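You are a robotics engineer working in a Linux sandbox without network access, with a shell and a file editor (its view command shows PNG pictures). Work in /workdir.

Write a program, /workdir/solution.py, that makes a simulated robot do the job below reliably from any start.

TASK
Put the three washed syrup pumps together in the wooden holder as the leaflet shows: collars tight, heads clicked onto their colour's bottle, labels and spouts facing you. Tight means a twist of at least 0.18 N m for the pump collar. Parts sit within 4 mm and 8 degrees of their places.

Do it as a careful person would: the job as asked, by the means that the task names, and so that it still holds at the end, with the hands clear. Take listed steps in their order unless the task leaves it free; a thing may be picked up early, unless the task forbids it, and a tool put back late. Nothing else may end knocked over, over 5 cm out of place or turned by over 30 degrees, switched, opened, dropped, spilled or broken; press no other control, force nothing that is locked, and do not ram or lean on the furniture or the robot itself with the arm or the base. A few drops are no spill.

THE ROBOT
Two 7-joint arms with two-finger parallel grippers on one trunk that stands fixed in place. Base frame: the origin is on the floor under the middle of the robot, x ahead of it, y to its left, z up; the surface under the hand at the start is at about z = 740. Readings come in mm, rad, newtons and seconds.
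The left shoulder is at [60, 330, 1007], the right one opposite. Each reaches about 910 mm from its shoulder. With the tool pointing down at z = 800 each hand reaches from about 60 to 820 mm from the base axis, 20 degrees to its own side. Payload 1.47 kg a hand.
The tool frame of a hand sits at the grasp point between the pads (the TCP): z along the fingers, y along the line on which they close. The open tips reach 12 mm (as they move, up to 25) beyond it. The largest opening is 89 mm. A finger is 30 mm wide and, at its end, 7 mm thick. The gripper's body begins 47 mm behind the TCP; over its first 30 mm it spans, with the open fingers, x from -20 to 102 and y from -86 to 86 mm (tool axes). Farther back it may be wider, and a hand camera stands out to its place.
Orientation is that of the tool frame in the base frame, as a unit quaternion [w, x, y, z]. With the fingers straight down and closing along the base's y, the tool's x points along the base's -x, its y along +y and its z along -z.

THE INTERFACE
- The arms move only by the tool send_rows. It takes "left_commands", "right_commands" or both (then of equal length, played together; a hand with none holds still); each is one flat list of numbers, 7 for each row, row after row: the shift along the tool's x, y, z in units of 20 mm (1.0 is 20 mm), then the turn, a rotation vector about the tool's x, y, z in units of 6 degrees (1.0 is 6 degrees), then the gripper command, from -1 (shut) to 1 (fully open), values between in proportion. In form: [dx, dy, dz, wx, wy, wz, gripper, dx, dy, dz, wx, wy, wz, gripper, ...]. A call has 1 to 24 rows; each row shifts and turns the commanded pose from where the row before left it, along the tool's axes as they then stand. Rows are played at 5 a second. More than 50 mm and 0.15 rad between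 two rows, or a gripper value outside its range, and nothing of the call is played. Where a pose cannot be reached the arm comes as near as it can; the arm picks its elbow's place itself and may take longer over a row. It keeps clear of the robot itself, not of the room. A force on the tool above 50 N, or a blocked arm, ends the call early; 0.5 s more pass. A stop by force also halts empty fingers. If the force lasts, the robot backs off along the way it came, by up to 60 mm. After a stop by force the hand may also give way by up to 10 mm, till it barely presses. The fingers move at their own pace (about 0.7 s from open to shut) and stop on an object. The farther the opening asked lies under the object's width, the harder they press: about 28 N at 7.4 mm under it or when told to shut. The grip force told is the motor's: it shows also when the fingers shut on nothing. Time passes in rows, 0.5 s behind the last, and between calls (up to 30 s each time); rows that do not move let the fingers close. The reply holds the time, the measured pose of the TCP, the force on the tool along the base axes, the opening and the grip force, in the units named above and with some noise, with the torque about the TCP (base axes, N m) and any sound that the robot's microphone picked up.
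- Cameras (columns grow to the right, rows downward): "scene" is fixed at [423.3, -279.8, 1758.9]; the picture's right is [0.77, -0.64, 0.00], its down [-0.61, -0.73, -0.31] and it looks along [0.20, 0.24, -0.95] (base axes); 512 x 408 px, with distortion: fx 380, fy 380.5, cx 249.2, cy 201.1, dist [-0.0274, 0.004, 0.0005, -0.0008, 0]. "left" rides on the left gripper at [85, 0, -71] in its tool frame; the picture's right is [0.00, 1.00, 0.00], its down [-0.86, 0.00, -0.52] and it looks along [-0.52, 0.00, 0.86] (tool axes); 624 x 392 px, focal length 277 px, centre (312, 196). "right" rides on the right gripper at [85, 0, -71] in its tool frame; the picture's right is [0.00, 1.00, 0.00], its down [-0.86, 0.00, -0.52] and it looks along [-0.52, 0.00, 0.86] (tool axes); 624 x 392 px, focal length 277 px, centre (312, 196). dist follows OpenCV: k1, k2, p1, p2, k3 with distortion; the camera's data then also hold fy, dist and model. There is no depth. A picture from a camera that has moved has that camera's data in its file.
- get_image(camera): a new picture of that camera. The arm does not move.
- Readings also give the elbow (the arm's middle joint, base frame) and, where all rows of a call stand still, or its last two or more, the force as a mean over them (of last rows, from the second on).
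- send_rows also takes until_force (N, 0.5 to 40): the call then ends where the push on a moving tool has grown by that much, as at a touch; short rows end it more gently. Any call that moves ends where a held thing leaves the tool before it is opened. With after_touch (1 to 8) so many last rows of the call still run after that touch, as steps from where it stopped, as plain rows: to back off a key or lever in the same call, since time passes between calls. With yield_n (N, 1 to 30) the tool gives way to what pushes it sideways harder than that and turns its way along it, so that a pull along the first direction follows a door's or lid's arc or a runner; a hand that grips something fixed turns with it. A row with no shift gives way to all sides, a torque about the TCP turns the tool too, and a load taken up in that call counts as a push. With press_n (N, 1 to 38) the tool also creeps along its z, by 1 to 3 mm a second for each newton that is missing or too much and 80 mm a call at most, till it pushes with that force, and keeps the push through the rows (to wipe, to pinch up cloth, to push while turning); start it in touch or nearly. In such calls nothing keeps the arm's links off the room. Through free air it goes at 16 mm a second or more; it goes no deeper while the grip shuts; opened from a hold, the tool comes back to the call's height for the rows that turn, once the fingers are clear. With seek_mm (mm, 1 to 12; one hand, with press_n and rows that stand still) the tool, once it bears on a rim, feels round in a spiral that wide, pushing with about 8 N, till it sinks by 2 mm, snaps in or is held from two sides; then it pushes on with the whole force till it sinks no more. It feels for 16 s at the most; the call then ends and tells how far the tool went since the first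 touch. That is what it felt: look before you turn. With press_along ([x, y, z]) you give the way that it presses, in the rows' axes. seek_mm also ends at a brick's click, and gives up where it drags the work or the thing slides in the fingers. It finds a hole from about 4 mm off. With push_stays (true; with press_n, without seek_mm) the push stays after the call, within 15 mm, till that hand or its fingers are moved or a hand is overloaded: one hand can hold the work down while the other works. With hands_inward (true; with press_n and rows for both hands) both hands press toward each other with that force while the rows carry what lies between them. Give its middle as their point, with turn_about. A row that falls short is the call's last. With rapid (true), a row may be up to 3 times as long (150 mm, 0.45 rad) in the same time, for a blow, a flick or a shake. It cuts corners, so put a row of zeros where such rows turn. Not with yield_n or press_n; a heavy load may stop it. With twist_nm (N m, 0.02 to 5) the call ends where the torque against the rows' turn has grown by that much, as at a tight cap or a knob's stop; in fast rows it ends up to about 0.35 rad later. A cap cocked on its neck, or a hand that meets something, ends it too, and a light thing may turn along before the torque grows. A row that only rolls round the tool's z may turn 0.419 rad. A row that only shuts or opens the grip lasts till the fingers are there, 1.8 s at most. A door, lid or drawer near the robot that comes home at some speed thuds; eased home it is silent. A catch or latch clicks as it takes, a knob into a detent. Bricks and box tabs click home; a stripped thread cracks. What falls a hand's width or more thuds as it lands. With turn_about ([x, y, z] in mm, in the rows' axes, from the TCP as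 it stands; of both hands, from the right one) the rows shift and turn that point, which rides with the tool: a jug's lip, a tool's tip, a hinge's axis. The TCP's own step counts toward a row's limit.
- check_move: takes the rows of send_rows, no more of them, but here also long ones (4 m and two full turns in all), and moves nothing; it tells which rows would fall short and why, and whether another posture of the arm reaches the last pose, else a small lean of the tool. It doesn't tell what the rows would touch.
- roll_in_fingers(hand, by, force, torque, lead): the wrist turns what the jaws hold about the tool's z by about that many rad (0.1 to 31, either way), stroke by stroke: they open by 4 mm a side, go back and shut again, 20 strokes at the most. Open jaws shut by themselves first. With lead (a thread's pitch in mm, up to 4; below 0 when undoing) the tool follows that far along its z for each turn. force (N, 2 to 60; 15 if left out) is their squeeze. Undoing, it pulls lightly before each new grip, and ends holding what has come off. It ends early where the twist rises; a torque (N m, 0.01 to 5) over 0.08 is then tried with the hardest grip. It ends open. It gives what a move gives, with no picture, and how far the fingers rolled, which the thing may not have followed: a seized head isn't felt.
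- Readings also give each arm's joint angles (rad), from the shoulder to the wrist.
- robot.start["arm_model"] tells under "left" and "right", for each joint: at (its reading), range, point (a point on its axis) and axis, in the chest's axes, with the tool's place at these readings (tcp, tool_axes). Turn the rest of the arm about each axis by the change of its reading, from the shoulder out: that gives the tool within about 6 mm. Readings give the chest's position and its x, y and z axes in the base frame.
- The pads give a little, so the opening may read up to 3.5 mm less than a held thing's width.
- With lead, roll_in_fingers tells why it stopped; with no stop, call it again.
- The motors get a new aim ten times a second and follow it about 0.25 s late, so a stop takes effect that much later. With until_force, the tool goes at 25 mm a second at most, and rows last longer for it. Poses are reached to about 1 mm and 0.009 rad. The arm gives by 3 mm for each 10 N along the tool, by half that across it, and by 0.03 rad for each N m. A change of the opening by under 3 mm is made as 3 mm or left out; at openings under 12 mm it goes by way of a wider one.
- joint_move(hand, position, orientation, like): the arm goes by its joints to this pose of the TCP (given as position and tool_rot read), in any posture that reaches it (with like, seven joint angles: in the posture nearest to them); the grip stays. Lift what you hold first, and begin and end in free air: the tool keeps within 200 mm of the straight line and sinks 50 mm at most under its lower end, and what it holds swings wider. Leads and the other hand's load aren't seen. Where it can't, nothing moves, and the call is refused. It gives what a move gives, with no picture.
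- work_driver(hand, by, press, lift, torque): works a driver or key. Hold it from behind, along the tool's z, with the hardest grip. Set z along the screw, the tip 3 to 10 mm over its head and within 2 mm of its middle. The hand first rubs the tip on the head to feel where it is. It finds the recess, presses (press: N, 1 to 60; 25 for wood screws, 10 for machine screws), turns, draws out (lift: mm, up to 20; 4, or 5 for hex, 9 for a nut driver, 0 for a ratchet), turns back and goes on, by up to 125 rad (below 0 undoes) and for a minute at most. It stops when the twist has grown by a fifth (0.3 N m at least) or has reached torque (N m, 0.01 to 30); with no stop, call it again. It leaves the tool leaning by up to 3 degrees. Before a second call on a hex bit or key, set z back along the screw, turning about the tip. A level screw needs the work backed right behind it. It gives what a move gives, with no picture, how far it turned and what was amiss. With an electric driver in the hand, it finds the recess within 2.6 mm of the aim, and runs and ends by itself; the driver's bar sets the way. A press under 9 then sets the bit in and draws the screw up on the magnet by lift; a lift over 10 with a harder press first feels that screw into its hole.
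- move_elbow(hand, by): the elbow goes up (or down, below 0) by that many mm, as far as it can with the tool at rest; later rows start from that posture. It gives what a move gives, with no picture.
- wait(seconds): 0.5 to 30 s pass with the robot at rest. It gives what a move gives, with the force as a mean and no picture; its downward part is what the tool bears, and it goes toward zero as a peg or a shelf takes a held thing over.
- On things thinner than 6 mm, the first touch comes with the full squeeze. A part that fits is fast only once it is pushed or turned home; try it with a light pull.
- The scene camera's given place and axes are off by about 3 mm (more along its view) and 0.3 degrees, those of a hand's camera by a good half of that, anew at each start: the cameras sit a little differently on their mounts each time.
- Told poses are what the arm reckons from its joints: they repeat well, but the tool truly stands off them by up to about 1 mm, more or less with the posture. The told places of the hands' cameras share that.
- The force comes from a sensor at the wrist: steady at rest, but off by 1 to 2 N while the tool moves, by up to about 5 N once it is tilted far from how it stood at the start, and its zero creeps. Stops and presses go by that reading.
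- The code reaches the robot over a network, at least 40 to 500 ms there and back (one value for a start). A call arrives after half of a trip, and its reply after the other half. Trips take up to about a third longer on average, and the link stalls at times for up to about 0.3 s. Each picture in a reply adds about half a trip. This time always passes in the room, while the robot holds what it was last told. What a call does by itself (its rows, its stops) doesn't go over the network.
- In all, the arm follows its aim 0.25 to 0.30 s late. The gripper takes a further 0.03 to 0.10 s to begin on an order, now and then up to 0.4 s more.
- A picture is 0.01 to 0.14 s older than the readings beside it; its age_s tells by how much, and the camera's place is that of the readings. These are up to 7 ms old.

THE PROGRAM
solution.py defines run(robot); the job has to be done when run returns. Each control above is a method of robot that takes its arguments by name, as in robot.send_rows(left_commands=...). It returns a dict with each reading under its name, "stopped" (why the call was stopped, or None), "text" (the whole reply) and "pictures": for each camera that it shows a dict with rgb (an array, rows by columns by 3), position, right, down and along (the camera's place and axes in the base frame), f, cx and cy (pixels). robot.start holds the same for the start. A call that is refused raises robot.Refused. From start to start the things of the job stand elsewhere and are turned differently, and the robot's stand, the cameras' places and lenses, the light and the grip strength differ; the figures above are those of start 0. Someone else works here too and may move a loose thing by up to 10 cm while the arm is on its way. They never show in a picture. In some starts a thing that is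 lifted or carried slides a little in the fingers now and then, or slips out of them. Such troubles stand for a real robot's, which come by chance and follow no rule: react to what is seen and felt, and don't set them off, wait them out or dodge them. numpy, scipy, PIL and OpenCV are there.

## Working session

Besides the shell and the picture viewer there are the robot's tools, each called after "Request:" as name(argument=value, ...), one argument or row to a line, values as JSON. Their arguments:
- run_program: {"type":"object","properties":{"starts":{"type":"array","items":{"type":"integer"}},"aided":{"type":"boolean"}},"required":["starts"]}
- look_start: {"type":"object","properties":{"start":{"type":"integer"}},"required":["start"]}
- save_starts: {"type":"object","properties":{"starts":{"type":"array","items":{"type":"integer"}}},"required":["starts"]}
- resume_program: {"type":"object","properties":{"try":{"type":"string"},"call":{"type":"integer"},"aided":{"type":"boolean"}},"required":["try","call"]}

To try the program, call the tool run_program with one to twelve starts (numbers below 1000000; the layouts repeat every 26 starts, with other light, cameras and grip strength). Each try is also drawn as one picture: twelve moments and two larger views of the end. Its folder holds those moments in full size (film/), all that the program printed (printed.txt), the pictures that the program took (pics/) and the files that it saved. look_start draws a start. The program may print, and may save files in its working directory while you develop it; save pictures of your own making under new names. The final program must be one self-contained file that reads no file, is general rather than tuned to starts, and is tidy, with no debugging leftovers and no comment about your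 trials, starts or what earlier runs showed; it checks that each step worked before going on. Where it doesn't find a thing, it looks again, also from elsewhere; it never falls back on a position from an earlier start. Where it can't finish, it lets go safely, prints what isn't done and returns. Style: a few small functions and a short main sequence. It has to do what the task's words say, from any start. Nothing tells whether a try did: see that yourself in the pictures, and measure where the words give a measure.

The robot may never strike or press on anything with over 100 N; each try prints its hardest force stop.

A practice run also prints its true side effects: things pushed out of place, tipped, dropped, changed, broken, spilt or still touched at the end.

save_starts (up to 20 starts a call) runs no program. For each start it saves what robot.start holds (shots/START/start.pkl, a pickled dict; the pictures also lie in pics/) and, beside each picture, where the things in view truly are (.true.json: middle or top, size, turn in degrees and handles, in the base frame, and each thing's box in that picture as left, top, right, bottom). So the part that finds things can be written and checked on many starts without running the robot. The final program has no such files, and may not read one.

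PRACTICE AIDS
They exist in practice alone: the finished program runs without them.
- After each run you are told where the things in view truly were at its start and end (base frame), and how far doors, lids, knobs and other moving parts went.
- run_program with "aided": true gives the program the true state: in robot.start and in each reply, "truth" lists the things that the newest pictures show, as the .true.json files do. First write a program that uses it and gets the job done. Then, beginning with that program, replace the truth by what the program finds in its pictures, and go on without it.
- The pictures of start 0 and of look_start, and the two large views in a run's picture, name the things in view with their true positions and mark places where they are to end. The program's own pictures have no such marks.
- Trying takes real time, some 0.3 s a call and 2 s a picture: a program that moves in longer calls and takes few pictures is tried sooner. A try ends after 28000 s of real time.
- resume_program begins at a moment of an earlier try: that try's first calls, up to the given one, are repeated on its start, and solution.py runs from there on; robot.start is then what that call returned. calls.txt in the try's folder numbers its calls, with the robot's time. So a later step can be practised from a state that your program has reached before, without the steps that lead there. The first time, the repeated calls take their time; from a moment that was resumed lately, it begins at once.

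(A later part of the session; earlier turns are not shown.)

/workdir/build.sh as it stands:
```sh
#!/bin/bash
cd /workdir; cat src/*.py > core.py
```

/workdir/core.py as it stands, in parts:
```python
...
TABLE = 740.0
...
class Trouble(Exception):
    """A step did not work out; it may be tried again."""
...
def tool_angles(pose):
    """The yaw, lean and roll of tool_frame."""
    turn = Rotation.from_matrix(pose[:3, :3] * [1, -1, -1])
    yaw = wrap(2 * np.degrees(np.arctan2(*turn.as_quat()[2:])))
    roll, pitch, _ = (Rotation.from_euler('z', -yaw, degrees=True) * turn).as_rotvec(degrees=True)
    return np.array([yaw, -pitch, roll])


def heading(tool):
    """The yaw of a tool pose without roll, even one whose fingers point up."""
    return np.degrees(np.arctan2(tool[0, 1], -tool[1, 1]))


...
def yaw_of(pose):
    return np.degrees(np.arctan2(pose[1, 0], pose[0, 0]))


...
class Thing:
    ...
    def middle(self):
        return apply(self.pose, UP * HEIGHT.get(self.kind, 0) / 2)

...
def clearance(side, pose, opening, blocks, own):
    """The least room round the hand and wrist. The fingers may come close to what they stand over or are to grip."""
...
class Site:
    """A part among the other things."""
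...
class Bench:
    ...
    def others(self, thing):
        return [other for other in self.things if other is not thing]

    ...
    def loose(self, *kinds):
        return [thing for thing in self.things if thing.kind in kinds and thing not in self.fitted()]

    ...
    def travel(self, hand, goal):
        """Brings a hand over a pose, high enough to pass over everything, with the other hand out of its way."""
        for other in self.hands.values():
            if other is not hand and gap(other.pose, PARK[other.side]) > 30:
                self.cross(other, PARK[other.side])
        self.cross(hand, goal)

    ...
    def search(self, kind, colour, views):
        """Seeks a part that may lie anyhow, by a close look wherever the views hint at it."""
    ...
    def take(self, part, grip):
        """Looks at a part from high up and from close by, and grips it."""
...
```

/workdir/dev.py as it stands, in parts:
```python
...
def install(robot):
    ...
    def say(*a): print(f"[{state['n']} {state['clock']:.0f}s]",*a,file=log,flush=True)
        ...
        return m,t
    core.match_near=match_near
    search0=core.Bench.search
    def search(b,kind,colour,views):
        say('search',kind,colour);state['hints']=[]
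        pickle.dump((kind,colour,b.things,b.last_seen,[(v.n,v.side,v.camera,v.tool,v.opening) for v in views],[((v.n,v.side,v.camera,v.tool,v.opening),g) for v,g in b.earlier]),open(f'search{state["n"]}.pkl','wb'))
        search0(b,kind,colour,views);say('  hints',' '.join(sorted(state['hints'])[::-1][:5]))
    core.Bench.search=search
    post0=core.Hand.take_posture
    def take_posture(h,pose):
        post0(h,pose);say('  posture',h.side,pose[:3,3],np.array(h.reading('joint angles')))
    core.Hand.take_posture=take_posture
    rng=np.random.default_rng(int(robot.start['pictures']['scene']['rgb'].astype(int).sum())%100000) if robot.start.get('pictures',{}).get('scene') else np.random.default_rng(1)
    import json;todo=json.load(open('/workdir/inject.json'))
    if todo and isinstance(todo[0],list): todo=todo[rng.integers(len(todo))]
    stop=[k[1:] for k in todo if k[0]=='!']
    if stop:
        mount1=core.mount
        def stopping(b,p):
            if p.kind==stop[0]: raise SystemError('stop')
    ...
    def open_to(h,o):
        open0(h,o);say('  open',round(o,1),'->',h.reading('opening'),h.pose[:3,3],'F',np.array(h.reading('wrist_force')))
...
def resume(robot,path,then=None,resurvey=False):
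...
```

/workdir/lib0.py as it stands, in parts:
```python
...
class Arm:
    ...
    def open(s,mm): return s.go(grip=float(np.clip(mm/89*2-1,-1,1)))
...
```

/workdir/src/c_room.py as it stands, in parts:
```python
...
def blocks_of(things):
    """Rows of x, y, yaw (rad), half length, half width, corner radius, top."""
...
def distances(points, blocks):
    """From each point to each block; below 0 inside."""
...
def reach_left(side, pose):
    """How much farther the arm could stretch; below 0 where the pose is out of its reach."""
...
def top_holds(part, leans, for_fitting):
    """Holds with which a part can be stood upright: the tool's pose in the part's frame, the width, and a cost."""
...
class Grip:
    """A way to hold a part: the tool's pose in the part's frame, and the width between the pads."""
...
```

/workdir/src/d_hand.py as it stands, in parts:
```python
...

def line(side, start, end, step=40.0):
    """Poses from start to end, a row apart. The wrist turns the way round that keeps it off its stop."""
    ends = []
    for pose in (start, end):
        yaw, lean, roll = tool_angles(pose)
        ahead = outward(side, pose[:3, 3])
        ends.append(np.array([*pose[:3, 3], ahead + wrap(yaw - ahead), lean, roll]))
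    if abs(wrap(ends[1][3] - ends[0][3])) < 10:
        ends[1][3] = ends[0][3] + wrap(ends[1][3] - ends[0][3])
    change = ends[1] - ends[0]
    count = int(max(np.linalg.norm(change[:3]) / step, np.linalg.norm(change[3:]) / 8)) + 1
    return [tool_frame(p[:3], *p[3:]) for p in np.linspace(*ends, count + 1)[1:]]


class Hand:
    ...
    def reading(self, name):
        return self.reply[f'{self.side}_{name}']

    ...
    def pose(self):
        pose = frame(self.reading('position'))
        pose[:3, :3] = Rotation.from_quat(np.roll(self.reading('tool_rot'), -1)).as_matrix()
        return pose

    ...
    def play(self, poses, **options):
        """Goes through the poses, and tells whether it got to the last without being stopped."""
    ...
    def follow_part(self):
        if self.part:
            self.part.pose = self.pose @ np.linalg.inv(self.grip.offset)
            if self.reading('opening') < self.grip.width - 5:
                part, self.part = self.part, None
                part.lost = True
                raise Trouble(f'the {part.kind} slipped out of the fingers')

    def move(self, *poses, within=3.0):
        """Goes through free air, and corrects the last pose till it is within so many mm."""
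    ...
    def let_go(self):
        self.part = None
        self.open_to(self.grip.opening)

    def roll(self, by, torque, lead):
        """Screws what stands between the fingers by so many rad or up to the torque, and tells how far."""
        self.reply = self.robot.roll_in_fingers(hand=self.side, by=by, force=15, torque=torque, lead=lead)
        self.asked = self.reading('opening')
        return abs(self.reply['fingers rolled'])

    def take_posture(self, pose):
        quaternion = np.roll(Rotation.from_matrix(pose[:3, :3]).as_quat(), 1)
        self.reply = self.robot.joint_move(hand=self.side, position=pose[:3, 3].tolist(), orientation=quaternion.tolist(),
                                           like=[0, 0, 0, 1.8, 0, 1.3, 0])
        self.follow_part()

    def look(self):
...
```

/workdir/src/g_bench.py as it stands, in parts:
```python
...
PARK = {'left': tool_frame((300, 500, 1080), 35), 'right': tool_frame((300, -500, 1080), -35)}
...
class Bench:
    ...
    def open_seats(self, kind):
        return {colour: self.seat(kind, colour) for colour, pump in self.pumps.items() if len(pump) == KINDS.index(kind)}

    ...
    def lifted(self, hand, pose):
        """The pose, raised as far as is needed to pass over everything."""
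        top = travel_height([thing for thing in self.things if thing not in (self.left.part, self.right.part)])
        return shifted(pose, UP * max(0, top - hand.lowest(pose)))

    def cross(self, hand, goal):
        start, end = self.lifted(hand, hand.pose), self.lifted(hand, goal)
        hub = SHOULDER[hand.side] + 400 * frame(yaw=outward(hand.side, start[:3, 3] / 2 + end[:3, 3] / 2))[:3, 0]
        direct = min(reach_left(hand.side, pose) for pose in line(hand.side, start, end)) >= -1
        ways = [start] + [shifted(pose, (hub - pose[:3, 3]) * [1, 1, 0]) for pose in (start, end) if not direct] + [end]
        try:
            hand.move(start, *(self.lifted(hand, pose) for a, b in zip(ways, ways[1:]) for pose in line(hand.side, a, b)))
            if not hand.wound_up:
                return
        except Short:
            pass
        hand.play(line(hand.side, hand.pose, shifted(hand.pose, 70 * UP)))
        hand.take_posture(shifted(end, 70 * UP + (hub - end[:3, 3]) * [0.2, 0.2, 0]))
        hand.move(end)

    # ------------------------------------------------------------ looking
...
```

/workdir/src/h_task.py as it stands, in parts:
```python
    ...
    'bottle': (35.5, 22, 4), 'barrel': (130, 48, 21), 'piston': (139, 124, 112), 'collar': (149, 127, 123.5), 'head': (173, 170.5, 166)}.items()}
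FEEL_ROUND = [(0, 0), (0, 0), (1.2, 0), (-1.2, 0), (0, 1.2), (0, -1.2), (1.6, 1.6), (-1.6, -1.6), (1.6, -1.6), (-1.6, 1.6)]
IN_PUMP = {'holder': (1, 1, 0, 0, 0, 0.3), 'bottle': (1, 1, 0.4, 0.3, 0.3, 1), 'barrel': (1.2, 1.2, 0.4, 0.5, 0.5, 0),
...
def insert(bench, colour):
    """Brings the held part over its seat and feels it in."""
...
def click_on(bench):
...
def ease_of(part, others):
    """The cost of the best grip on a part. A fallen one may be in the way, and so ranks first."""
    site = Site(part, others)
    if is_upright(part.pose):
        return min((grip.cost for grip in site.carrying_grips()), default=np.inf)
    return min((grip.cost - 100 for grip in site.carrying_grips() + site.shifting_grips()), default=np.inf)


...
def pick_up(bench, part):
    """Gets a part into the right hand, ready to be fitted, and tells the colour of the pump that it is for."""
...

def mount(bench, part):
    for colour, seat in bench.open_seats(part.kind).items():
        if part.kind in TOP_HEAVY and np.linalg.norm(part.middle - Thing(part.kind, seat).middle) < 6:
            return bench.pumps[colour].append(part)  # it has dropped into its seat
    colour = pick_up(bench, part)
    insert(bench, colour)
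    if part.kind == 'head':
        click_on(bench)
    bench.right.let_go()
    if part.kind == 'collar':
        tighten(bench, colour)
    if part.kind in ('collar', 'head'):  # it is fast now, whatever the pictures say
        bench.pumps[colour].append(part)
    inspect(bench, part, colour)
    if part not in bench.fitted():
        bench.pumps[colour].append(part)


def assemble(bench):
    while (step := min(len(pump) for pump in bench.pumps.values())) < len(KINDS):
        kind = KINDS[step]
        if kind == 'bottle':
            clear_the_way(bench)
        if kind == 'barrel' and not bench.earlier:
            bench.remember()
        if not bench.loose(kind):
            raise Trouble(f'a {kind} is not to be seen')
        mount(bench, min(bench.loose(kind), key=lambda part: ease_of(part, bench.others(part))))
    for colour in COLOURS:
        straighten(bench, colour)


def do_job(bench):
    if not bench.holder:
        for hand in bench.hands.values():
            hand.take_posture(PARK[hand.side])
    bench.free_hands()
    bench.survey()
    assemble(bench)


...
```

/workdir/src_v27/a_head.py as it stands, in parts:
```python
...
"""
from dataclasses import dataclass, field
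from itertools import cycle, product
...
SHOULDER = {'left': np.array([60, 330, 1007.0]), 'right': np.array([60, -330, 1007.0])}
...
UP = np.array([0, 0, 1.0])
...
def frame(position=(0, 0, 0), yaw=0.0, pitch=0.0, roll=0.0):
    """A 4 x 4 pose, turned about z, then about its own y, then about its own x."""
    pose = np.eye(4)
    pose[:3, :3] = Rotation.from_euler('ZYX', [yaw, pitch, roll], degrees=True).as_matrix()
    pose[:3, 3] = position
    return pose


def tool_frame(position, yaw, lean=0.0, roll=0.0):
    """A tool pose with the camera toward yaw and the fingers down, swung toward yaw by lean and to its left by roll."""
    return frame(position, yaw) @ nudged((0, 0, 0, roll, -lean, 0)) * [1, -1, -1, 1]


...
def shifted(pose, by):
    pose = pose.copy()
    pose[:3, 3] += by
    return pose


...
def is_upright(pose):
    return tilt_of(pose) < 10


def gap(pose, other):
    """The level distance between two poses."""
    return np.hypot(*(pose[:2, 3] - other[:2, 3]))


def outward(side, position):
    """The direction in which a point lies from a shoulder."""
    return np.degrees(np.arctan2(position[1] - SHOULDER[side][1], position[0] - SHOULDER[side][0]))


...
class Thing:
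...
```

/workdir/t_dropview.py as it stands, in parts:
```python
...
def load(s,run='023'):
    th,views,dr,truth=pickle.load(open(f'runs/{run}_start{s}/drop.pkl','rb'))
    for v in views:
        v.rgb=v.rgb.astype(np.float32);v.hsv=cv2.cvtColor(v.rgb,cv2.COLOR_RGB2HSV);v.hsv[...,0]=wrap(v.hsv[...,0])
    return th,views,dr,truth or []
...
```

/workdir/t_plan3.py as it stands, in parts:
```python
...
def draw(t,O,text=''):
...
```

```bash
cd /workdir && python3 - <<'E'
import re
def sub(f,a,b):
    s=open(f).read(); assert s.count(a)==1,(f,a,s.count(a)); open(f,'w').write(s.replace(a,b))
sub('src/d_hand.py','''    def take_posture(self, pose):
        quaternion = np.roll(Rotation.from_matrix(pose[:3, :3]).as_quat(), 1)
        self.reply = self.robot.joint_move(hand=self.side, position=pose[:3, 3].tolist(), orientation=quaternion.tolist(),
                                           like=[0, 0, 0, 1.8, 0, 1.3, 0])
        self.follow_part()
''','''    def swing_to(self, pose, **options):
        """Goes to a pose by the joints, and tells whether the arm found a way."""
        position, orientation = pose[:3, 3].tolist(), np.roll(Rotation.from_matrix(pose[:3, :3]).as_quat(), 1).tolist()
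        try:
            self.reply = self.robot.joint_move(hand=self.side, position=position, orientation=orientation, **options)
        except self.robot.Refused:
            return False
        self.follow_part()
        return True

    def unwind(self, pose):
        """Takes the usual posture at a pose, or else nearby. A wrist that has turned over gets there with the tool swung out."""
        ahead = outward(self.side, self.pose[:3, 3])
        down, out = (tool_frame(hub(self.side, ahead) + UP * 130, ahead, lean) for lean in (0, 70))
        if not self.swing_to(pose, like=USUAL_POSTURE) and not self.swing_to(down, like=USUAL_POSTURE):
            self.swing_to(out)
            self.swing_to(out, like=USUAL_POSTURE)
            self.swing_to(down, like=USUAL_POSTURE)
''')
sub('src/d_hand.py','''def line(side, start, end, step=40.0):''','''USUAL_POSTURE = [0, 0, 0, 1.8, 0, 1.3, 0]


def hub(side, yaw):
    """A place in this direction from the shoulder at which the arm can turn its tool freely."""
    return SHOULDER[side] + 400 * frame(yaw=yaw)[:3, 0]


def line(side, start, end, step=40.0):''')
sub('src/g_bench.py','''    def cross(self, hand, goal):
        start, end = self.lifted(hand, hand.pose), self.lifted(hand, goal)
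        hub = SHOULDER[hand.side] + 400 * frame(yaw=outward(hand.side, start[:3, 3] / 2 + end[:3, 3] / 2))[:3, 0]
        direct = min(reach_left(hand.side, pose) for pose in line(hand.side, start, end)) >= -1
        ways = [start] + [shifted(pose, (hub - pose[:3, 3]) * [1, 1, 0]) for pose in (start, end) if not direct] + [end]
        try:
            hand.move(start, *(self.lifted(hand, pose) for a, b in zip(ways, ways[1:]) for pose in line(hand.side, a, b)))
            if not hand.wound_up:
                return
        except Short:
            pass
        hand.play(line(hand.side, hand.pose, shifted(hand.pose, 70 * UP)))
        hand.take_posture(shifted(end, 70 * UP + (hub - end[:3, 3]) * [0.2, 0.2, 0]))
        hand.move(end)
''','''    def way(self, hand, end):
        """Poses that lead a hand up and over everything to the end; by way of its hub where it lacks the reach."""
        start = self.lifted(hand, hand.pose)
        via = hub(hand.side, outward(hand.side, start[:3, 3] / 2 + end[:3, 3] / 2))
        direct = min(reach_left(hand.side, pose) for pose in line(hand.side, start, end)) >= -1
        stops = [start] + [shifted(pose, (via - pose[:3, 3]) * [1, 1, 0]) for pose in (start, end) if not direct] + [end]
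        return [start] + [self.lifted(hand, pose) for a, b in zip(stops, stops[1:]) for pose in line(hand.side, a, b)]

    def cross(self, hand, goal):
        end = self.lifted(hand, goal)
        with suppress(Short):
            hand.move(*self.way(hand, end))
            if not hand.wound_up:
                return
        inward = hub(hand.side, outward(hand.side, end[:3, 3])) - end[:3, 3]
        hand.play(line(hand.side, hand.pose, shifted(hand.pose, 70 * UP)))
        hand.unwind(shifted(end, 70 * UP + inward * [0.2, 0.2, 0]))
        hand.move(*self.way(hand, end))
''')
sub('src/a_head.py','from dataclasses import','from contextlib import suppress\nfrom dataclasses import')
sub('src/h_task.py','hand.take_posture(PARK[hand.side])','hand.unwind(PARK[hand.side])')
sub('src/h_task.py','''def mount(bench, part):
    for colour, seat in bench.open_seats(part.kind).items():
        if part.kind in TOP_HEAVY and np.linalg.norm(part.middle - Thing(part.kind, seat).middle) < 6:
            return bench.pumps[colour].append(part)  # it has dropped into its seat
    colour = pick_up(bench, part)
    insert(bench, colour)
    if part.kind == 'head':
        click_on(bench)
    bench.right.let_go()
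    if part.kind == 'collar':
''','''def dropped_in(bench, part):
    """The colour of the pump into whose seat a barrel, piston or collar has dropped, or None."""
    for colour, seat in bench.open_seats(part.kind).items() if part.kind in (*TOP_HEAVY, 'collar') else ():
        if is_upright(part.pose) and gap(part.pose, seat) < 6 and part.pose[2, 3] < seat[2, 3] + (15 if part.kind == 'collar' else 6):
            return colour
    return None


def mount(bench, part):
    if not (colour := dropped_in(bench, part)):
        colour = pick_up(bench, part)
        insert(bench, colour)
        if part.kind == 'head':
            click_on(bench)
        bench.right.let_go()
    if part.kind == 'collar':
''')
s=open('dev.py').read()
s=s.replace('''    post0=core.Hand.take_posture
    def take_posture(h,pose):
        post0(h,pose);say('  posture',h.side,pose[:3,3],np.array(h.reading('joint angles')))
    core.Hand.take_posture=take_posture''','''    post0=core.Hand.swing_to
    def swing_to(h,pose,**k):
        r=post0(h,pose,**k);say('  posture' if r else '  REFUSED',h.side,pose[:3,3],np.array(h.reading('joint angles')));return r
    core.Hand.swing_to=swing_to''').replace('take_posture','unwind')
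open('dev.py','w').write(s)
E
grep -n "unwind" dev.py; grep -n "def tighten" -A16 src/h_task.py
```

```text
124:    r,say=install(robot);init0=core.Bench.__init__;survey0=core.Bench.survey;posture0=core.Hand.unwind
132:        core.Bench.survey=survey0;core.Hand.unwind=posture0
134:    core.Bench.__init__=init;core.Bench.survey=survey;core.Hand.unwind=lambda *a:0
55:def tighten(bench, colour):
56-    """Screws the collar down to the torque. If that comes too soon, the collar is cocked, and it is undone again."""
57-    hand, axis, rolled = bench.right, centred_seat(bench, 'collar', colour)[:2, 3], 0
58-    hand.move(tool_frame((*axis, TABLE + 152), tool_angles(hand.pose)[0]), within=0.4)
59-    for _ in range(3):
60-        rolled += hand.roll(25, torque=0.27, lead=2.7)
61-        if 'rose to the torque' in hand.reply['text']:
62-            if rolled > 12:
63-                return
64-            break
65-    hand.roll(-min(rolled + 2, 25), torque=0.5, lead=-2.7)
66-    hand.let_go()
67-    raise Trouble('the collar does not screw on')
68-
69-
70-def click_on(bench):
71-    hand = bench.right
```

```bash
cd /workdir && cat runs/*/printed.txt | grep Setback | sed -E 's/[0-9]+/N/g;s/(yellow|red|green)/C/' | sort | uniq -c | sort -rn | head -30; python3 - <<'E'
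def sub(f,a,b):
    s=open(f).read(); assert s.count(a)==1,(f,a,s.count(a)); open(f,'w').write(s.replace(a,b))
sub('/workdir/src/h_task.py','''def dropped_in(bench, part):
    """The colour of the pump into whose seat a barrel, piston or collar has dropped, or None."""
    for colour, seat in bench.open_seats(part.kind).items() if part.kind in (*TOP_HEAVY, 'collar') else ():
        if is_upright(part.pose) and gap(part.pose, seat) < 6 and part.pose[2, 3] < seat[2, 3] + (15 if part.kind == 'collar' else 6):
            return colour
    return None


def mount(bench, part):
    if not (colour := dropped_in(bench, part)):
        colour = pick_up(bench, part)
        insert(bench, colour)
        if part.kind == 'head':
            click_on(bench)
        bench.right.let_go()
    if part.kind == 'collar':
''','''def dropped_in(bench, part):
    """The colour of the pump into which a barrel, piston or collar has dropped, or None."""
    for colour, seat in bench.open_seats(part.kind).items() if part.kind in (*TOP_HEAVY, 'collar') else ():
        if is_upright(part.pose) and gap(part.pose, seat) < 6 and part.pose[2, 3] < seat[2, 3] + 14:
            return colour
    return None


def mount(bench, part):
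    if not (colour := dropped_in(bench, part)):
        colour = pick_up(bench, part)
        insert(bench, colour)
    elif part.kind == 'collar':  # it may have caught the thread, so it is not lifted again
        bench.take(part, Grip('right', *min(top_holds(part, (0,), True), key=lambda hold: abs(heading(part.pose @ hold[0])))[:2], 55))
    if part.kind == 'head':
        click_on(bench)
    if bench.right.part:
        bench.right.let_go()
    if part.kind == 'collar':
''')
E
```

```text
     22 Setback: the bottle slipped out of the fingers.
     21 Setback: the collar slipped out of the fingers.
     19 Setback: it found no way there; nothing moved.
     16 Setback: the head slipped out of the fingers.
     15 Setback: there is no way to take the head.
     14 Setback: a head is not to be seen.
      7 Setback: the collar is not where it was.
      6 Setback: there is no way to take the collar.
      6 Setback: the piston slipped out of the fingers.
      6 Setback: the barrel slipped out of the fingers.
      6 Setback: something is in the way of the bottle.
      5 Setback: the left hand fell short by N mm.
      5 Setback: the bottle is not where it was.
      5 Setback: a barrel is not to be seen.
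      4 Setback: the fingers met something on their way to the collar.
      4 Setback: the barrel is not where it was.
      3 Setback: the head is not where it was.
      3 Setback: a bottle is not to be seen.
      2 Setback: the piston is not where it was.
      2 Setback: the fingers met something on their way to the head.
      2 Setback: something is in the way of the collar.
      1 Setback: the right hand fell short by N mm.
      1 Setback: the left hand was stopped: stopped in row N (right hand): the held thing left the tool; the commanded pose is now the measuC one.
      1 Setback: the left hand was stopped: stopped in row N (left hand): the force on the tool passed its limit at N N (the readings are from after the stop); the commanded pose is now the measuC one.
      1 Setback: the left hand was stopped: stopped in row N (left hand): the arm was blocked; the commanded pose is now the measuC one.
      1 Setback: the fingers met something on their way to the piston.
      1 Setback: the collar would not go in.
      1 Setback: the bottle does not come to hand.
```

```bash
cd /workdir && python3 - <<'E'
def sub(f,a,b):
    s=open(f).read(); assert s.count(a)==1,(f,a,s.count(a)); open(f,'w').write(s.replace(a,b))
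f='/workdir/src/h_task.py'
sub(f,'''        insert(bench, colour)
    elif part.kind == 'collar':  # it may have caught the thread, so it is not lifted again
        bench.take(part, Grip('right', *min(top_holds(part, (0,), True), key=lambda hold: abs(heading(part.pose @ hold[0])))[:2], 55))
    if part.kind == 'head':
        click_on(bench)
    if bench.right.part:
        bench.right.let_go()
    if part.kind == 'collar':
''','''        insert(bench, colour)
        if part.kind == 'head':
            click_on(bench)
        bench.right.let_go()
    elif part.kind == 'collar':  # it may have caught the thread, so it is not lifted again
        bench.right.asked = ROUND_COLLAR
        bench.travel(bench.right, tool_frame(part.middle, 0))
    if part.kind == 'collar':
''')
sub(f,'''    hand.let_go()
    raise Trouble('the collar does not screw on')''','''    hand.open_to(ROUND_COLLAR)
    raise Trouble('the collar does not screw on')''')
sub(f,'''FEEL_ROUND = ''','''ROUND_COLLAR = 55  # the opening with which the fingers clear a collar
FEEL_ROUND = ''')
sub(f,'''        mount(bench, min(bench.loose(kind), key=lambda part: ease_of(part, bench.others(part))))
''','''        mount(bench, min(bench.loose(kind), key=lambda part: (not on_holder(bench, part), ease_of(part, bench.others(part)))))
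''')
sub(f,'''def dropped_in(bench, part):''','''def on_holder(bench, part):
    return distances(np.array([(*part.middle[:2], TABLE)]), blocks_of([bench.holder])).min() < 0


def dropped_in(bench, part):''')
E
./build.sh; cat > exp_res.py <<'E'
import sys
sys.path.insert(0,'/workdir')
import dev
def run(robot): dev.resume(robot,PATH,resurvey=RESURVEY)
E
ls runs/034_start7/state* runs/034_start4/state* runs/034_start10/state* | tr '\n' ' '
```

```text
runs/034_start10/state147.pkl runs/034_start10/state166.pkl runs/034_start10/state187.pkl runs/034_start10/state2.pkl runs/034_start10/state206.pkl runs/034_start10/state217.pkl runs/034_start10/state258.pkl runs/034_start10/state273.pkl runs/034_start10/state313.pkl runs/034_start10/state35.pkl runs/034_start10/state359.pkl runs/034_start10/state399.pkl runs/034_start10/state59.pkl runs/034_start10/state82.pkl runs/034_start4/state117.pkl runs/034_start4/state129.pkl runs/034_start4/state171.pkl runs/034_start4/state2.pkl runs/034_start4/state231.pkl runs/034_start4/state284.pkl runs/034_start4/state302.pkl runs/034_start4/state320.pkl runs/034_start4/state340.pkl runs/034_start4/state35.pkl runs/034_start4/state363.pkl runs/034_start4/state386.pkl runs/034_start4/state406.pkl runs/034_start4/state449.pkl runs/034_start4/state487.pkl runs/034_start4/state62.pkl runs/034_start4/state73.pkl runs/034_start7/state132.pkl runs/034_start7/state155.pkl runs/034_start7/state166.pkl runs/034_start7/state2.pkl runs/034_start7/state203.pkl runs/034_start7/state300.pkl runs/034_start7/state319.pkl runs/034_start7/state336.pkl runs/034_start7/state358.pkl runs/034_start7/state378.pkl runs/034_start7/state401.pkl runs/034_start7/state421.pkl runs/034_start7/state480.pkl runs/034_start7/state521.pkl runs/034_start7/state536.pkl runs/034_start7/state55.pkl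 runs/034_start7/state606.pkl runs/034_start7/state625.pkl runs/034_start7/state666.pkl runs/034_start7/state682.pkl runs/034_start7/state711.pkl runs/034_start7/state727.pkl runs/034_start7/state757.pkl runs/034_start7/state97.pkl 
```

```bash
cd /workdir && cat > res.sh <<'E'
#!/bin/bash
# res.sh RUN N RESURVEY STOPKIND
cat > /workdir/solution.py <<F
import sys
sys.path.insert(0,'/workdir')
import dev
def run(robot): dev.resume(robot,'$1/state$2.pkl',resurvey=${3:-False})
F
if [ -n "$4" ]; then echo "[\"!$4\"]" > /workdir/inject.json; else echo '[]' > /workdir/inject.json; fi
E
chmod +x res.sh; ./res.sh 034_start4 487 False head
```

```text
(no output)
```

Request:
resume_program(
  try="034_start4",
  call=487,
)

```text
start 4: the program ran to its end; ended at 1219 s after 49 calls; force stops 0; side effects: none; picture: runs/037_start4/film.png
truly, at the start (base frame, mm): vanilla pump bottle middle [464.0, 40.0, 803.0], turned 108.0 degrees; pump barrel middle [729.0, -170.0, 816.0], turned -70.0 degrees; pump piston middle [575.0, -267.0, 776.0], turned -117.0 degrees; cherry pump bottle middle [683.0, 274.0, 803.0], turned -70.0 degrees; pump barrel middle [746.0, -217.0, 816.0], turned -70.0 degrees; pump piston middle [552.0, -312.0, 776.0], turned -117.0 degrees; mint pump bottle middle [390.0, 129.0, 803.0], turned -48.0 degrees; pump barrel middle [764.0, -264.0, 816.0], turned -70.0 degrees; pump piston middle [529.0, -356.0, 776.0], turned -117.0 degrees; pump collar middle [698.0, -39.0, 753.0], turned 18.0 degrees; yellow pump head middle [515.0, -134.0, 752.0], turned 84.0 degrees; pump collar middle [782.0, -17.0, 753.0], turned 8.0 degrees; red pump head middle [530.0, 324.0, 752.0], turned 177.0 degrees; pump collar middle [760.0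, 189.0, 753.0], turned -145.0 degrees; green pump head middle [853.0, 242.0, 752.0], turned 122.0 degrees; peg board middle [580.0, 230.0, 756.0], turned -90.0 degrees
truly, at the end (base frame, mm): vanilla pump bottle middle [600.0, 40.0, 807.0], turned -89.0 degrees; pump barrel middle [600.0, -140.0, 816.0], turned -66.0 degrees; pump piston middle [600.0, 40.0, 881.0], turned -104.0 degrees; cherry pump bottle middle [600.0, -50.0, 807.0], turned -88.0 degrees; pump piston middle [600.0, -50.0, 881.0], turned -105.0 degrees; mint pump bottle middle [600.0, -140.0, 807.0], turned -89.0 degrees; pump piston middle [600.0, -140.0, 881.0], turned -100.0 degrees; pump collar middle [600.0, -50.0, 868.0], turned -11.0 degrees; yellow pump head middle [515.0, -134.0, 752.0], turned 84.0 degrees; pump collar middle [600.0, -140.0, 868.0], turned 1.0 degrees; red pump head middle [530.0, 324.0, 752.0], turned 177.0 degrees; pump collar middle [600.0, 40.0, 868.0], turned -174.0 degrees; green pump head middle [853.0, 242.0, 752.0], turned 122.0 degrees; drying stand middle [746.0, -217.0, 805.0], turned -70.0 degrees; piston holder middle [551.0, -313.0, 752.0], turned -118.0 degrees; leaflet middle [969.0, -50.0, 973.0], turned -90.0 degrees
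EXC SystemError('stop')
```

```bash
cd /workdir && ./res.sh 034_start10 399 False collar
```

```text
(no output)
```

Request:
resume_program(
  try="034_start10",
  call=399,
)

```text
start 10: the program ran to its end; ended at 1008 s after 80 calls; force stops 0; side effects: none; picture: runs/038_start10/film.png
truly, at the start (base frame, mm): vanilla pump bottle middle [453.0, -66.0, 803.0], turned 89.0 degrees; pump barrel middle [782.0, -316.0, 816.0], turned -108.0 degrees; pump piston middle [505.0, -435.0, 776.0], turned -57.0 degrees; cherry pump bottle middle [812.0, -164.0, 803.0], turned 126.0 degrees; pump barrel middle [766.0, -364.0, 816.0], turned -108.0 degrees; pump piston middle [532.0, -477.0, 776.0], turned -57.0 degrees; mint pump bottle middle [509.0, -163.0, 803.0], turned 172.0 degrees; pump barrel middle [750.0, -411.0, 816.0], turned -108.0 degrees; pump piston middle [560.0, -519.0, 776.0], turned -57.0 degrees; pump collar middle [763.0, 183.0, 753.0], turned -110.0 degrees; yellow pump head middle [670.0, -43.0, 752.0], turned 80.0 degrees; pump collar middle [769.0, -46.0, 753.0], turned -36.0 degrees; red pump head middle [536.0, -67.0, 752.0], turned 17.0 degrees; pump collar middle [442.0, 207.0, 753.0], turned 125.0 degrees; green pump head middle [709.0, -147.0, 752.0], turned 11.0 degrees; peg board middle [580.0, 80.0, 756.0], turned -90.0 degrees
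truly, at the end (base frame, mm): vanilla pump bottle middle [599.0, -110.0, 807.0], turned -90.0 degrees; pump barrel middle [600.0, -110.0, 816.0], turned -127.0 degrees; pump piston middle [600.0, -110.0, 881.0], turned 65.0 degrees; cherry pump bottle middle [600.0, -199.0, 807.0], turned -90.0 degrees; pump barrel middle [600.0, -200.0, 816.0], turned -150.0 degrees; pump piston middle [600.0, -291.0, 881.0], turned -40.0 degrees; mint pump bottle middle [600.0, -291.0, 807.0], turned -90.0 degrees; pump barrel middle [599.0, -291.0, 816.0], turned -103.0 degrees; pump piston middle [600.0, -200.0, 881.0], turned -20.0 degrees; pump collar middle [763.0, 183.0, 753.0], turned -110.0 degrees; yellow pump head middle [670.0, -43.0, 752.0], turned 80.0 degrees; pump collar middle [769.0, -46.0, 753.0], turned -36.0 degrees; red pump head middle [536.0, -67.0, 752.0], turned 17.0 degrees; pump collar middle [442.0, 207.0, 753.0], turned 125.0 degrees; green pump head middle [709.0, -147.0, 752.0], turned 11.0 degrees; drying stand middle [766.0, -364.0, 805.0], turned -108.0 degrees
EXC SystemError('stop')
```

```bash
cd /workdir && ./res.sh 034_start7 521 False head
```

```text
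(no output)
```

Request:
resume_program(
  try="034_start7",
  call=521,
)

```text
start 7: the program ran to its end; ended at 1659 s after 156 calls; force stops 0; side effects: none; picture: runs/039_start7/film.png
truly, at the start (base frame, mm): vanilla pump bottle middle [794.0, 278.0, 803.0], turned -60.0 degrees; pump barrel middle [692.0, -184.0, 816.0], turned -72.0 degrees; pump piston middle [562.0, -342.0, 776.0], turned -102.0 degrees; cherry pump bottle middle [576.0, 333.0, 803.0], turned 8.0 degrees; pump barrel middle [708.0, -231.0, 816.0], turned -72.0 degrees; pump piston middle [551.0, -391.0, 776.0], turned -102.0 degrees; mint pump bottle middle [436.0, 62.0, 803.0], turned -162.0 degrees; pump barrel middle [723.0, -279.0, 816.0], turned -72.0 degrees; pump piston middle [541.0, -440.0, 776.0], turned -102.0 degrees; pump collar middle [612.0, 226.0, 753.0], turned -166.0 degrees; yellow pump head middle [461.0, 274.0, 752.0], turned -125.0 degrees; pump collar middle [753.0, -100.0, 753.0], turned 168.0 degrees; red pump head middle [436.0, 163.0, 752.0], turned -157.0 degrees; pump collar middle [617.0, -70.0, 753.0], turned 73.0 degrees; green pump head middle [685.0, 103.0, 752.0], turned 113.0 degrees; peg board middle [513.0, 186.0, 756.0], turned -93.0 degrees
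truly, at the end (base frame, mm): vanilla pump bottle middle [550.0, -10.0, 807.0], turned -88.0 degrees; pump piston middle [550.0, -100.0, 881.0], turned -96.0 degrees; cherry pump bottle middle [550.0, -100.0, 807.0], turned -89.0 degrees; pump piston middle [549.0, -190.0, 881.0], turned -77.0 degrees; mint pump bottle middle [550.0, -190.0, 807.0], turned -88.0 degrees; pump piston middle [550.0, -10.0, 881.0], turned -42.0 degrees; pump collar middle [550.0, -100.0, 868.0], turned -179.0 degrees; yellow pump head middle [461.0, 274.0, 752.0], turned -125.0 degrees; pump collar middle [550.0, -10.0, 868.0], turned -5.0 degrees; red pump head middle [436.0, 163.0, 752.0], turned -157.0 degrees; pump collar middle [550.0, -190.0, 868.0], turned 106.0 degrees; green pump head middle [690.0, 102.0, 752.0], turned 111.0 degrees; drying stand middle [708.0, -231.0, 805.0], turned -72.0 degrees; piston holder middle [551.0, -391.0, 752.0], turned -102.0 degrees; leaflet middle [919.0, -100.0, 973.0], turned -90.0 degrees
Setback: the collar slipped out of the fingers.
EXC SystemError('stop')
```

```bash
cd /workdir && for r in runs/037* runs/038* runs/039*; do echo == $r; grep -E 'wound|posture|REFUSED|TROUBLE|s\] (mount|tighten|inspect|hand_over)|rolled' $r/log.txt | cut -c1-130 | head -40; done
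```

```text
== runs/037_start4
[0 0s] mount collar:None@[782.7 -17.7 740.6]
[10 1070s]   wound left [ 0.3  0.   0.4  2.1  3.  -0.1 -3. ]
[11 1071s]    ! None left hand out of reach, approached as far as the arm can: row 1 (row 1: the arm can't take that pose from thi
[11 1071s]   wound left [ 0.3  0.   0.4  2.1  3.  -0.1 -3. ]
[12 1075s]   posture left [ 431.2   -5.2 1030.2] [ 0.1 -0.4  0.7  2.5  1.2  0.1 -0.9]
[41 1126s] tighten green
[46 1196s]    ! None fingers rolled: 18.5 | strokes: 7
[47 1218s]    ! the twist at the wrist rose to the torque asked for fingers rolled: 0.524 | strokes: 2
[47 1218s] inspect collar:None@[ 601.2 -141.9  865. ] green
== runs/038_start10
[0 0s] mount piston:None@[331.1  99.1 747.3]
[2 888s]   wound left [ 2.2 -1.1 -1.2  2.4 -1.   1.5 -1.7]
[3 889s]   wound left [ 2.2 -1.1 -1.   2.2 -0.8  1.6 -1.7]
[4 894s]   posture left [351.7  95.1 992.4] [-0.9  1.1  2.1  2.2 -0.9  1.7 -1.7]
[12 903s] hand_over
[24 930s]   wound left [-2.3  1.1  2.4  2.2 -0.7  1.9  0.8]
[25 931s]   wound left [-2.3  1.   2.5  2.  -0.6  2.   0.8]
[26 935s]   posture left [ 317.3  512.2 1150. ] [-0.5 -0.5 -0.1  2.  -0.   1.7  0. ]
[38 950s] inspect piston:None@[ 599.6 -108.5  852.1] yellow
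[40 952s] mount piston:None@[ 558.2 -516.8  744.3]
[59 979s] inspect piston:None@[ 600.1 -199.1  851.4] red
[61 981s] mount piston:None@[ 531.  -474.9  744.2]
[78 1006s] inspect piston:None@[ 599.5 -290.2  852.2] green
== runs/039_start7
[0 0s] mount collar:None@[550.9  -9.7 863.4]
[1 1100s] tighten yellow
[6 1170s]    ! None fingers rolled: 17.802 | strokes: 7
[7 1194s]    ! the twist at the wrist rose to the torque asked for fingers rolled: 1.204 | strokes: 3
[7 1194s] inspect collar:None@[550.9  -9.7 863.4] yellow
[9 1195s] mount collar:None@[611.8 225.6 739.7]
[22 1218s] TROUBLE the collar slipped out of the fingers
[47 1256s]   wound right [ 2.7  1.1 -2.3  2.7  0.8  0.9 -0.1]
[48 1257s]   wound right [ 2.7  1.1 -2.4  2.5  0.7  1.  -0.1]
[49 1262s]   posture right [ 406.  -187.5 1075.4] [ 0.5 -0.7 -0.   2.5 -0.4  0.9  0.7]
[53 1289s]   wound left [ 2.4 -1.3 -1.4  1.6 -1.2  1.8 -1.4]
[54 1290s]   wound left [ 2.4 -1.1 -1.3  1.4 -1.2  1.9 -1.5]
[55 1295s]   posture left [ 578.7  232.5 1026. ] [-0.9  0.6  1.5  1.6 -0.6  1.5 -1.6]
[67 1332s] mount collar:None@[612.2 229.7 740. ]
[105 1416s] tighten red
[110 1486s]    ! None fingers rolled: 19.024 | strokes: 7
[111 1507s]    ! the twist at the wrist rose to the torque asked for fingers rolled: 0.017 | strokes: 2
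[111 1507s] inspect collar:None@[ 550.  -100.2  864.1] red
[113 1509s] mount collar:None@[616.9 -70.  740.1]
[148 1566s] tighten green
[153 1635s]    ! None fingers rolled: 18.326 | strokes: 7
[154 1657s]    ! the twist at the wrist rose to the torque asked for fingers rolled: 0.524 | strokes: 2
[154 1657s] inspect collar:None@[ 551.1 -190.6  863.3] green
```

```bash
cd /workdir && cat t_plan4.py; cat t_plan3.py; ls runs/033_start414 | grep -v fit | tr '\n' ' '; grep -E 'TROUBLE' runs/033_start414/log.txt | head -3
```

```text
"""Random moves by someone else: is there a grip? Draws the failures."""
from t_plan3 import *
def moves(kind,n):
    for s in range(n):
        T=truthlay.layout(s);rng=np.random.default_rng(s*7+len(kind));b=Fake(T);b.relays=0
        for k in KINDS[:KINDS.index(kind)]:
            for t,c in zip(b.loose(k),COLOURS): t.pose=b.seat(k,c);b.pumps[c].append(t)
        t=rng.choice(b.loose(kind));P0=t.pose
        for _ in range(200):
            a=rng.uniform(0,7);t.pose=at_height(shifted(P0,rng.uniform(40,100)*np.array([np.cos(a),np.sin(a),0])),P0[2,3] if P0[2,2]<0 else TABLE)
            pts=t.corners.copy();pts[:,2]=741
            if distances(pts,blocks_of(b.others(t))).min()>4: yield s,b,t;break
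if __name__=='__main__':
    ims=[];n=int(sys.argv[2]);t0=time.time()
    for kind in sys.argv[1].split(','):
        k=0
        for s,b,t in moves(kind,n):
            O=b.others(t);site=Site(t,O)
            if not site.carrying_grips() and (is_upright(t.pose) or not site.shifting_grips()): ims.append(draw(t,O,f'#{s}'));k+=1
        print(kind,k,'of',n,'without grip',round(time.time()-t0))
    montage.montage(ims[:20],f'v/{kind}.png',5)
"""Random falls: is there a grip? Draws the failures."""
from t_plan2 import *
import pickle,montage
from PIL import Image
def draw(t,O,text=''):
    im=np.full((240,240,3),200,np.uint8);c=t.middle
    px=lambda P:np.int32(np.column_stack([120-(P[:,1]-c[1])*.7,120-(P[:,0]-c[0])*.7]))
    for o in sorted(O,key=lambda o:o.corners[:,2].max())+[t]:
        for so in SOLIDS[o.kind]:
            col=(255,0,0) if o is t else {'holder':(200,150,80),'bottle':(110,50,20),'stand':(90,90,200),'rack':(250,250,250),'board':(250,250,220)}.get(o.kind,(40,40,40))
            H=cv2.convexHull(px(apply(o.pose,so.corners)))
            cv2.polylines(im,[H],True,col,2) if o.kind in('stand','leaflet') else cv2.fillConvexPoly(im,H,col)
    cv2.putText(im,f'{c[0]:.0f},{c[1]:.0f} {text}',(3,12),0,.42,(0,0,0),1);cv2.rectangle(im,(0,0),(239,239),(0,0,0))
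    return Image.fromarray(im)
def cases(kind,n):
    for s in range(n):
        T=truthlay.layout(s);rng=np.random.default_rng(s*5+len(kind));b=Fake(T);b.relays=0
        for k in KINDS[:KINDS.index(kind)]:
            for t,c in zip(b.loose(k),COLOURS): t.pose=b.seat(k,c);b.pumps[c].append(t)
        yield s,b,fall(T,kind,rng)
if __name__=='__main__':
    kind=sys.argv[1];ims=[];n=int(sys.argv[2]);t0=time.time()
    for s,b,t in cases(kind,n):
        O=b.others(t);site=Site(t,O)
        if not site.shifting_grips() and not (kind not in TOP_HEAVY and site.carrying_grips()): ims.append(draw(t,O,f'#{s}'))
    print(kind,len(ims),'of',n,'without grip',round(time.time()-t0));montage.montage(ims[:20],f'v/{kind}.png',5)
calls.txt film film.png log.txt pics printed.txt search418.pkl solution.py state126.pkl state190.pkl state2.pkl state212.pkl state231.pkl state251.pkl state271.pkl state292.pkl state315.pkl state35.pkl state360.pkl state386.pkl state393.pkl state425.pkl state450.pkl state476.pkl state502.pkl state528.pkl state554.pkl state80.pkl [392 836s] TROUBLE the collar is not where it was
[425 908s] TROUBLE there is no way to take the collar
[450 953s] TROUBLE there is no way to take the collar
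```

View /workdir/start0/pics/000_scene.png

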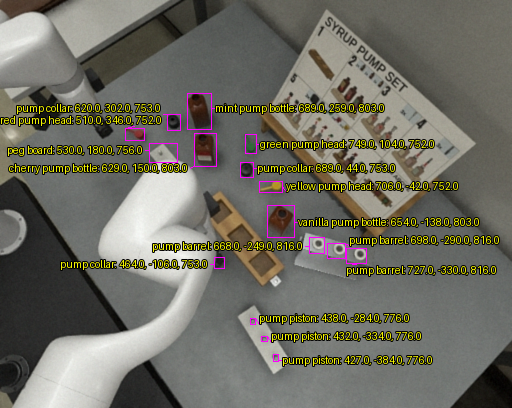

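```bash
cd /workdir && export OMP_NUM_THREADS=1 OPENBLAS_NUM_THREADS=1 && cat > t_tmp.py <<'E'
import pickle,core
from core import *
from t_plan3 import draw
np.set_printoptions(precision=1,suppress=True,linewidth=200)
things,holder,pumps,*_=pickle.load(open('runs/033_start414/state425.pkl','rb'))
print(holder.pose[:3,3],yaw_of(holder.pose))
c=[t for t in things if t.kind=='collar' and t.pose[0,3]>800][0];print(c.pose[:3,3])
O=[t for t in things if t is not c];site=Site(c,O)
rows=[]
for off,w,cost in top_holds(c,(20,30,40,50,60,70),False):
    p=c.pose@off
    for side in ['left']:
        r=min(reach_left(side,p),reach_left(side,shifted(p,UP*site.rise)))
        if r>-15: rows.append((clearance(side,p,w+11,site.blocks,site.own),r,reach_left(side,p),*tool_angles(p),p[2,3]))
print(np.array(sorted(rows)[::-1][:8]));draw(c,O).resize((480,480)).save('v/a.png')
E
python3 t_tmp.py; ls runs/033_start414/pics | tail -3; python3 - <<'E'
import json,glob,numpy as np
best=sorted(glob.glob('/workdir/runs/033_start414/pics/*left.json'),key=lambda f:np.linalg.norm(np.array(json.load(open(f))['position'])-(760,230,900)))[:3]
print(best)
from PIL import Image
ims=[Image.open(b[:-5]+'.png') for b in best[:2]]
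m=Image.new('RGB',(1248,392));[m.paste(i,(624*k,0)) for k,i in enumerate(ims)];m.save('/workdir/v/b.png')
E
```

```text
[549.  -49.6 740. ] 0.0630340054898743
[864.6 206.6 740. ]
[[ -1.7   8.    8.  -60.2  70.   -0.  776.3]
 [ -2.5   8.    8.  -60.2  60.    0.  778.7]
 [ -2.5   5.9   5.9 -60.2  60.    0.  767.7]
 [ -4.    1.3   1.3 -60.2  50.    0.  769.5]
 [ -4.   -0.1   2.9 -60.2  50.    0.  780.5]
 [ -5.8  65.3  65.3 -30.2  70.   -0.  776.3]
 [ -5.9  41.5  41.5 -45.2  60.   -0.  767.7]
 [ -7.2  33.6  33.6 -45.2  50.    0.  769.5]]
604_right.png
606_right.json
606_right.png
['/workdir/runs/033_start414/pics/470_left.json', '/workdir/runs/033_start414/pics/052_left.json', '/workdir/runs/033_start414/pics/362_left.json']
```

View /workdir/v/b.png

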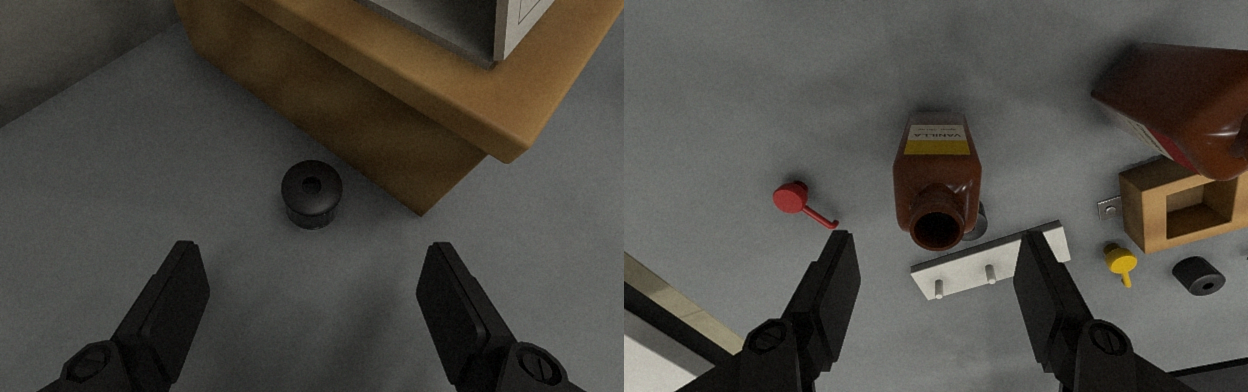

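```bash
cd /workdir && python3 - <<'E'
import json,numpy as np,glob
np.set_printoptions(precision=1,suppress=True)
def ray(f,px):
    c=json.load(open(f));d=np.array(c['along'])+np.array(c['right'])*(px[0]-c['cx'])/c['f']+np.array(c['down'])*(px[1]-c['cy'])/c['f']
    return np.array(c['position']),d
def on(f,px,z):
    o,d=ray(f,px);return o+d*(z-o[2])/d[2]-(549,-49.6,740)
f='runs/033_start414/pics/470_left.json'
print('base near',on(f,(421,215),740),'base far',on(f,(190,50),740))
for z in (810,820,830,840,850): print(z,'plate low',on(f,(510,163),z),'plate top',on(f,(528,146),z),'plate far low',on(f,(262,0),z),'leaflet foot',on(f,(497,64),z))
for s in (0,1,2):
    for g in glob.glob(f'shots/{s}/pics/*scene.true.json'):
        for t in json.load(open(g)) if isinstance(json.load(open(g)),list) else json.load(open(g)).get('things',[]):
            if 'leaf' in str(t.get('name')) or 'holder' in str(t.get('name')) or 'stand' in str(t.get('name')): print(s,{k:v for k,v in t.items() if k!='box'})
E
```

```text
base near [257.  213.7   0. ] base far [490.9 216.1   0. ]
810 plate low [246.8 208.7  70. ] plate top [244.7 195.7  70. ] plate far low [400.9 200.9  70. ] leaflet foot [276.9 159.   70. ]
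820 plate low [249.  218.7  80. ] plate top [247.2 207.   80. ] plate far low [387.6 211.7  80. ] leaflet foot [276.1 174.1  80. ]
830 plate low [251.3 228.7  90. ] plate top [249.7 218.3  90. ] plate far low [374.2 222.5  90. ] leaflet foot [275.3 189.1  90. ]
840 plate low [253.6 238.8 100. ] plate top [252.1 229.7 100. ] plate far low [360.9 233.3 100. ] leaflet foot [274.5 204.2 100. ]
850 plate low [255.8 248.8 110. ] plate top [254.6 241.  110. ] plate far low [347.5 244.2 110. ] leaflet foot [273.7 219.2 110. ]
```

```bash
cd /workdir && python3 - <<'E'
import glob,re,collections
C=collections.Counter();T=collections.Counter();runs=0;per=[]
for d in sorted(glob.glob('runs/*')):
    try: L=open(d+'/log.txt').read().split('\n')
    except: continue
    if not L or not L[0].startswith('[1 ') or 'END' not in ''.join(L[-3:]): continue
    runs+=1;ev=[];inj=-9;t0=0;k=0
    for i,l in enumerate(L):
        m=re.match(r'\[(\d+) (\d+)s\] (.*)',l)
        if not m: continue
        n,t,x=int(m[1]),int(m[2]),m[3]
        if 'INJECT' in x: inj=n
        if x.startswith('take '): T[x.split()[1].split(':')[0]]+=1;k+=1
        if x.strip().startswith('open 0'): t0=t
        if (s:=re.search(r'TROUBLE the (\w+) slipped',x)) and n-inj>2: C[s[1]]+=1;ev.append(f'{s[1]}#{k}+{t-t0}s')
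    if ev: per.append((d[5:],ev))
print(runs,C,T)
for p in per: print(*p)
E
```

```text
32 Counter({'bottle': 8, 'collar': 4, 'head': 3, 'barrel': 1}) Counter({'bottle': 188, 'collar': 127, 'head': 122, 'barrel': 88, 'piston': 85})
025_start320 ['collar#14+10s', 'head#21+39s', 'head#24+4s', 'head#25+9s']
025_start323 ['bottle#1+3s', 'bottle#11+5s', 'bottle#14+21s', 'barrel#20+4s']
033_start412 ['bottle#6+2s', 'collar#16+4s']
033_start415 ['collar#12+5s']
034_start1 ['bottle#7+2s']
034_start4 ['bottle#2+2s', 'bottle#3+4s']
034_start7 ['bottle#5+6s', 'collar#16+4s']
```

```bash
cd /workdir && export OMP_NUM_THREADS=1 OPENBLAS_NUM_THREADS=1 && cat t_plan2.py | head -60; (timeout 500 python3 t_plan3.py barrel 52 & timeout 500 python3 t_plan3.py piston 52; wait); (timeout 500 python3 t_plan3.py collar 52 & timeout 500 python3 t_plan3.py head 52; wait);  timeout 500 python3 t_plan3.py bottle 52
```

```text
"""Planner check: one part lies fallen at a random place near its way."""
from t_plan import *
def fall(T,kind,rng):
    holder=[t for t in T if t.kind=='holder'][0]
    t=rng.choice([t for t in T if t.kind==kind]);src=t.pose[:3,3].copy()
    while 1:
        at=src+(holder.pose[:3,3]-src)*rng.uniform(0,0.7)+rng.normal(0,50,3)
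        state={'bottle':[(90,0)],'barrel':[(85,0)],'piston':[(93,0)],'collar':[(90,0),(180,0)],'head':[(180,0),(12,90),(12,-90),(8,67)]}[kind]
        p,r=state[rng.integers(len(state))];t.pose=frame(at,rng.uniform(0,360),p,r);t.pose=shifted(t.pose,(*(at-t.middle)[:2],TABLE-t.corners[:,2].min()))
        if distances(t.corners,blocks_of([o for o in T if o is not t])).min()>0 and at[0]>300: return t
if __name__=='__main__':
  for s in range(int(sys.argv[1]),int(sys.argv[2]),2):
    out=[]
    for kind in KINDS:
        T=truthlay.layout(s);rng=np.random.default_rng(s*5+len(kind));b=Fake(T);b.relays=0;t0=time.time()
        for k in KINDS[:KINDS.index(kind)]:
            for t,c in zip(b.loose(k),COLOURS): t.pose=b.seat(k,c);b.pumps[c].append(t)
        t=fall(T,kind,rng);at=t.middle;tl=tilt_of(t.pose);near=distances(t.corners,blocks_of(b.others(t))).min()
        try: pick_up(b,t);out.append(f'{kind[:3]} {b.relays} {time.time()-t0:.0f}s')
        except Trouble as e: out.append(f'{kind} FAIL {at} tilt {tl:.0f} near {near:.0f} grips {len(Site(t,b.others(t)).shifting_grips())} {str(e)[:12]}')
    print(s,' | '.join(out),flush=True)
barrel 21 of 52 without grip 39
piston 17 of 52 without grip 44
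head 4 of 52 without grip 16
collar 5 of 52 without grip 65
bottle 12 of 52 without grip 8
```

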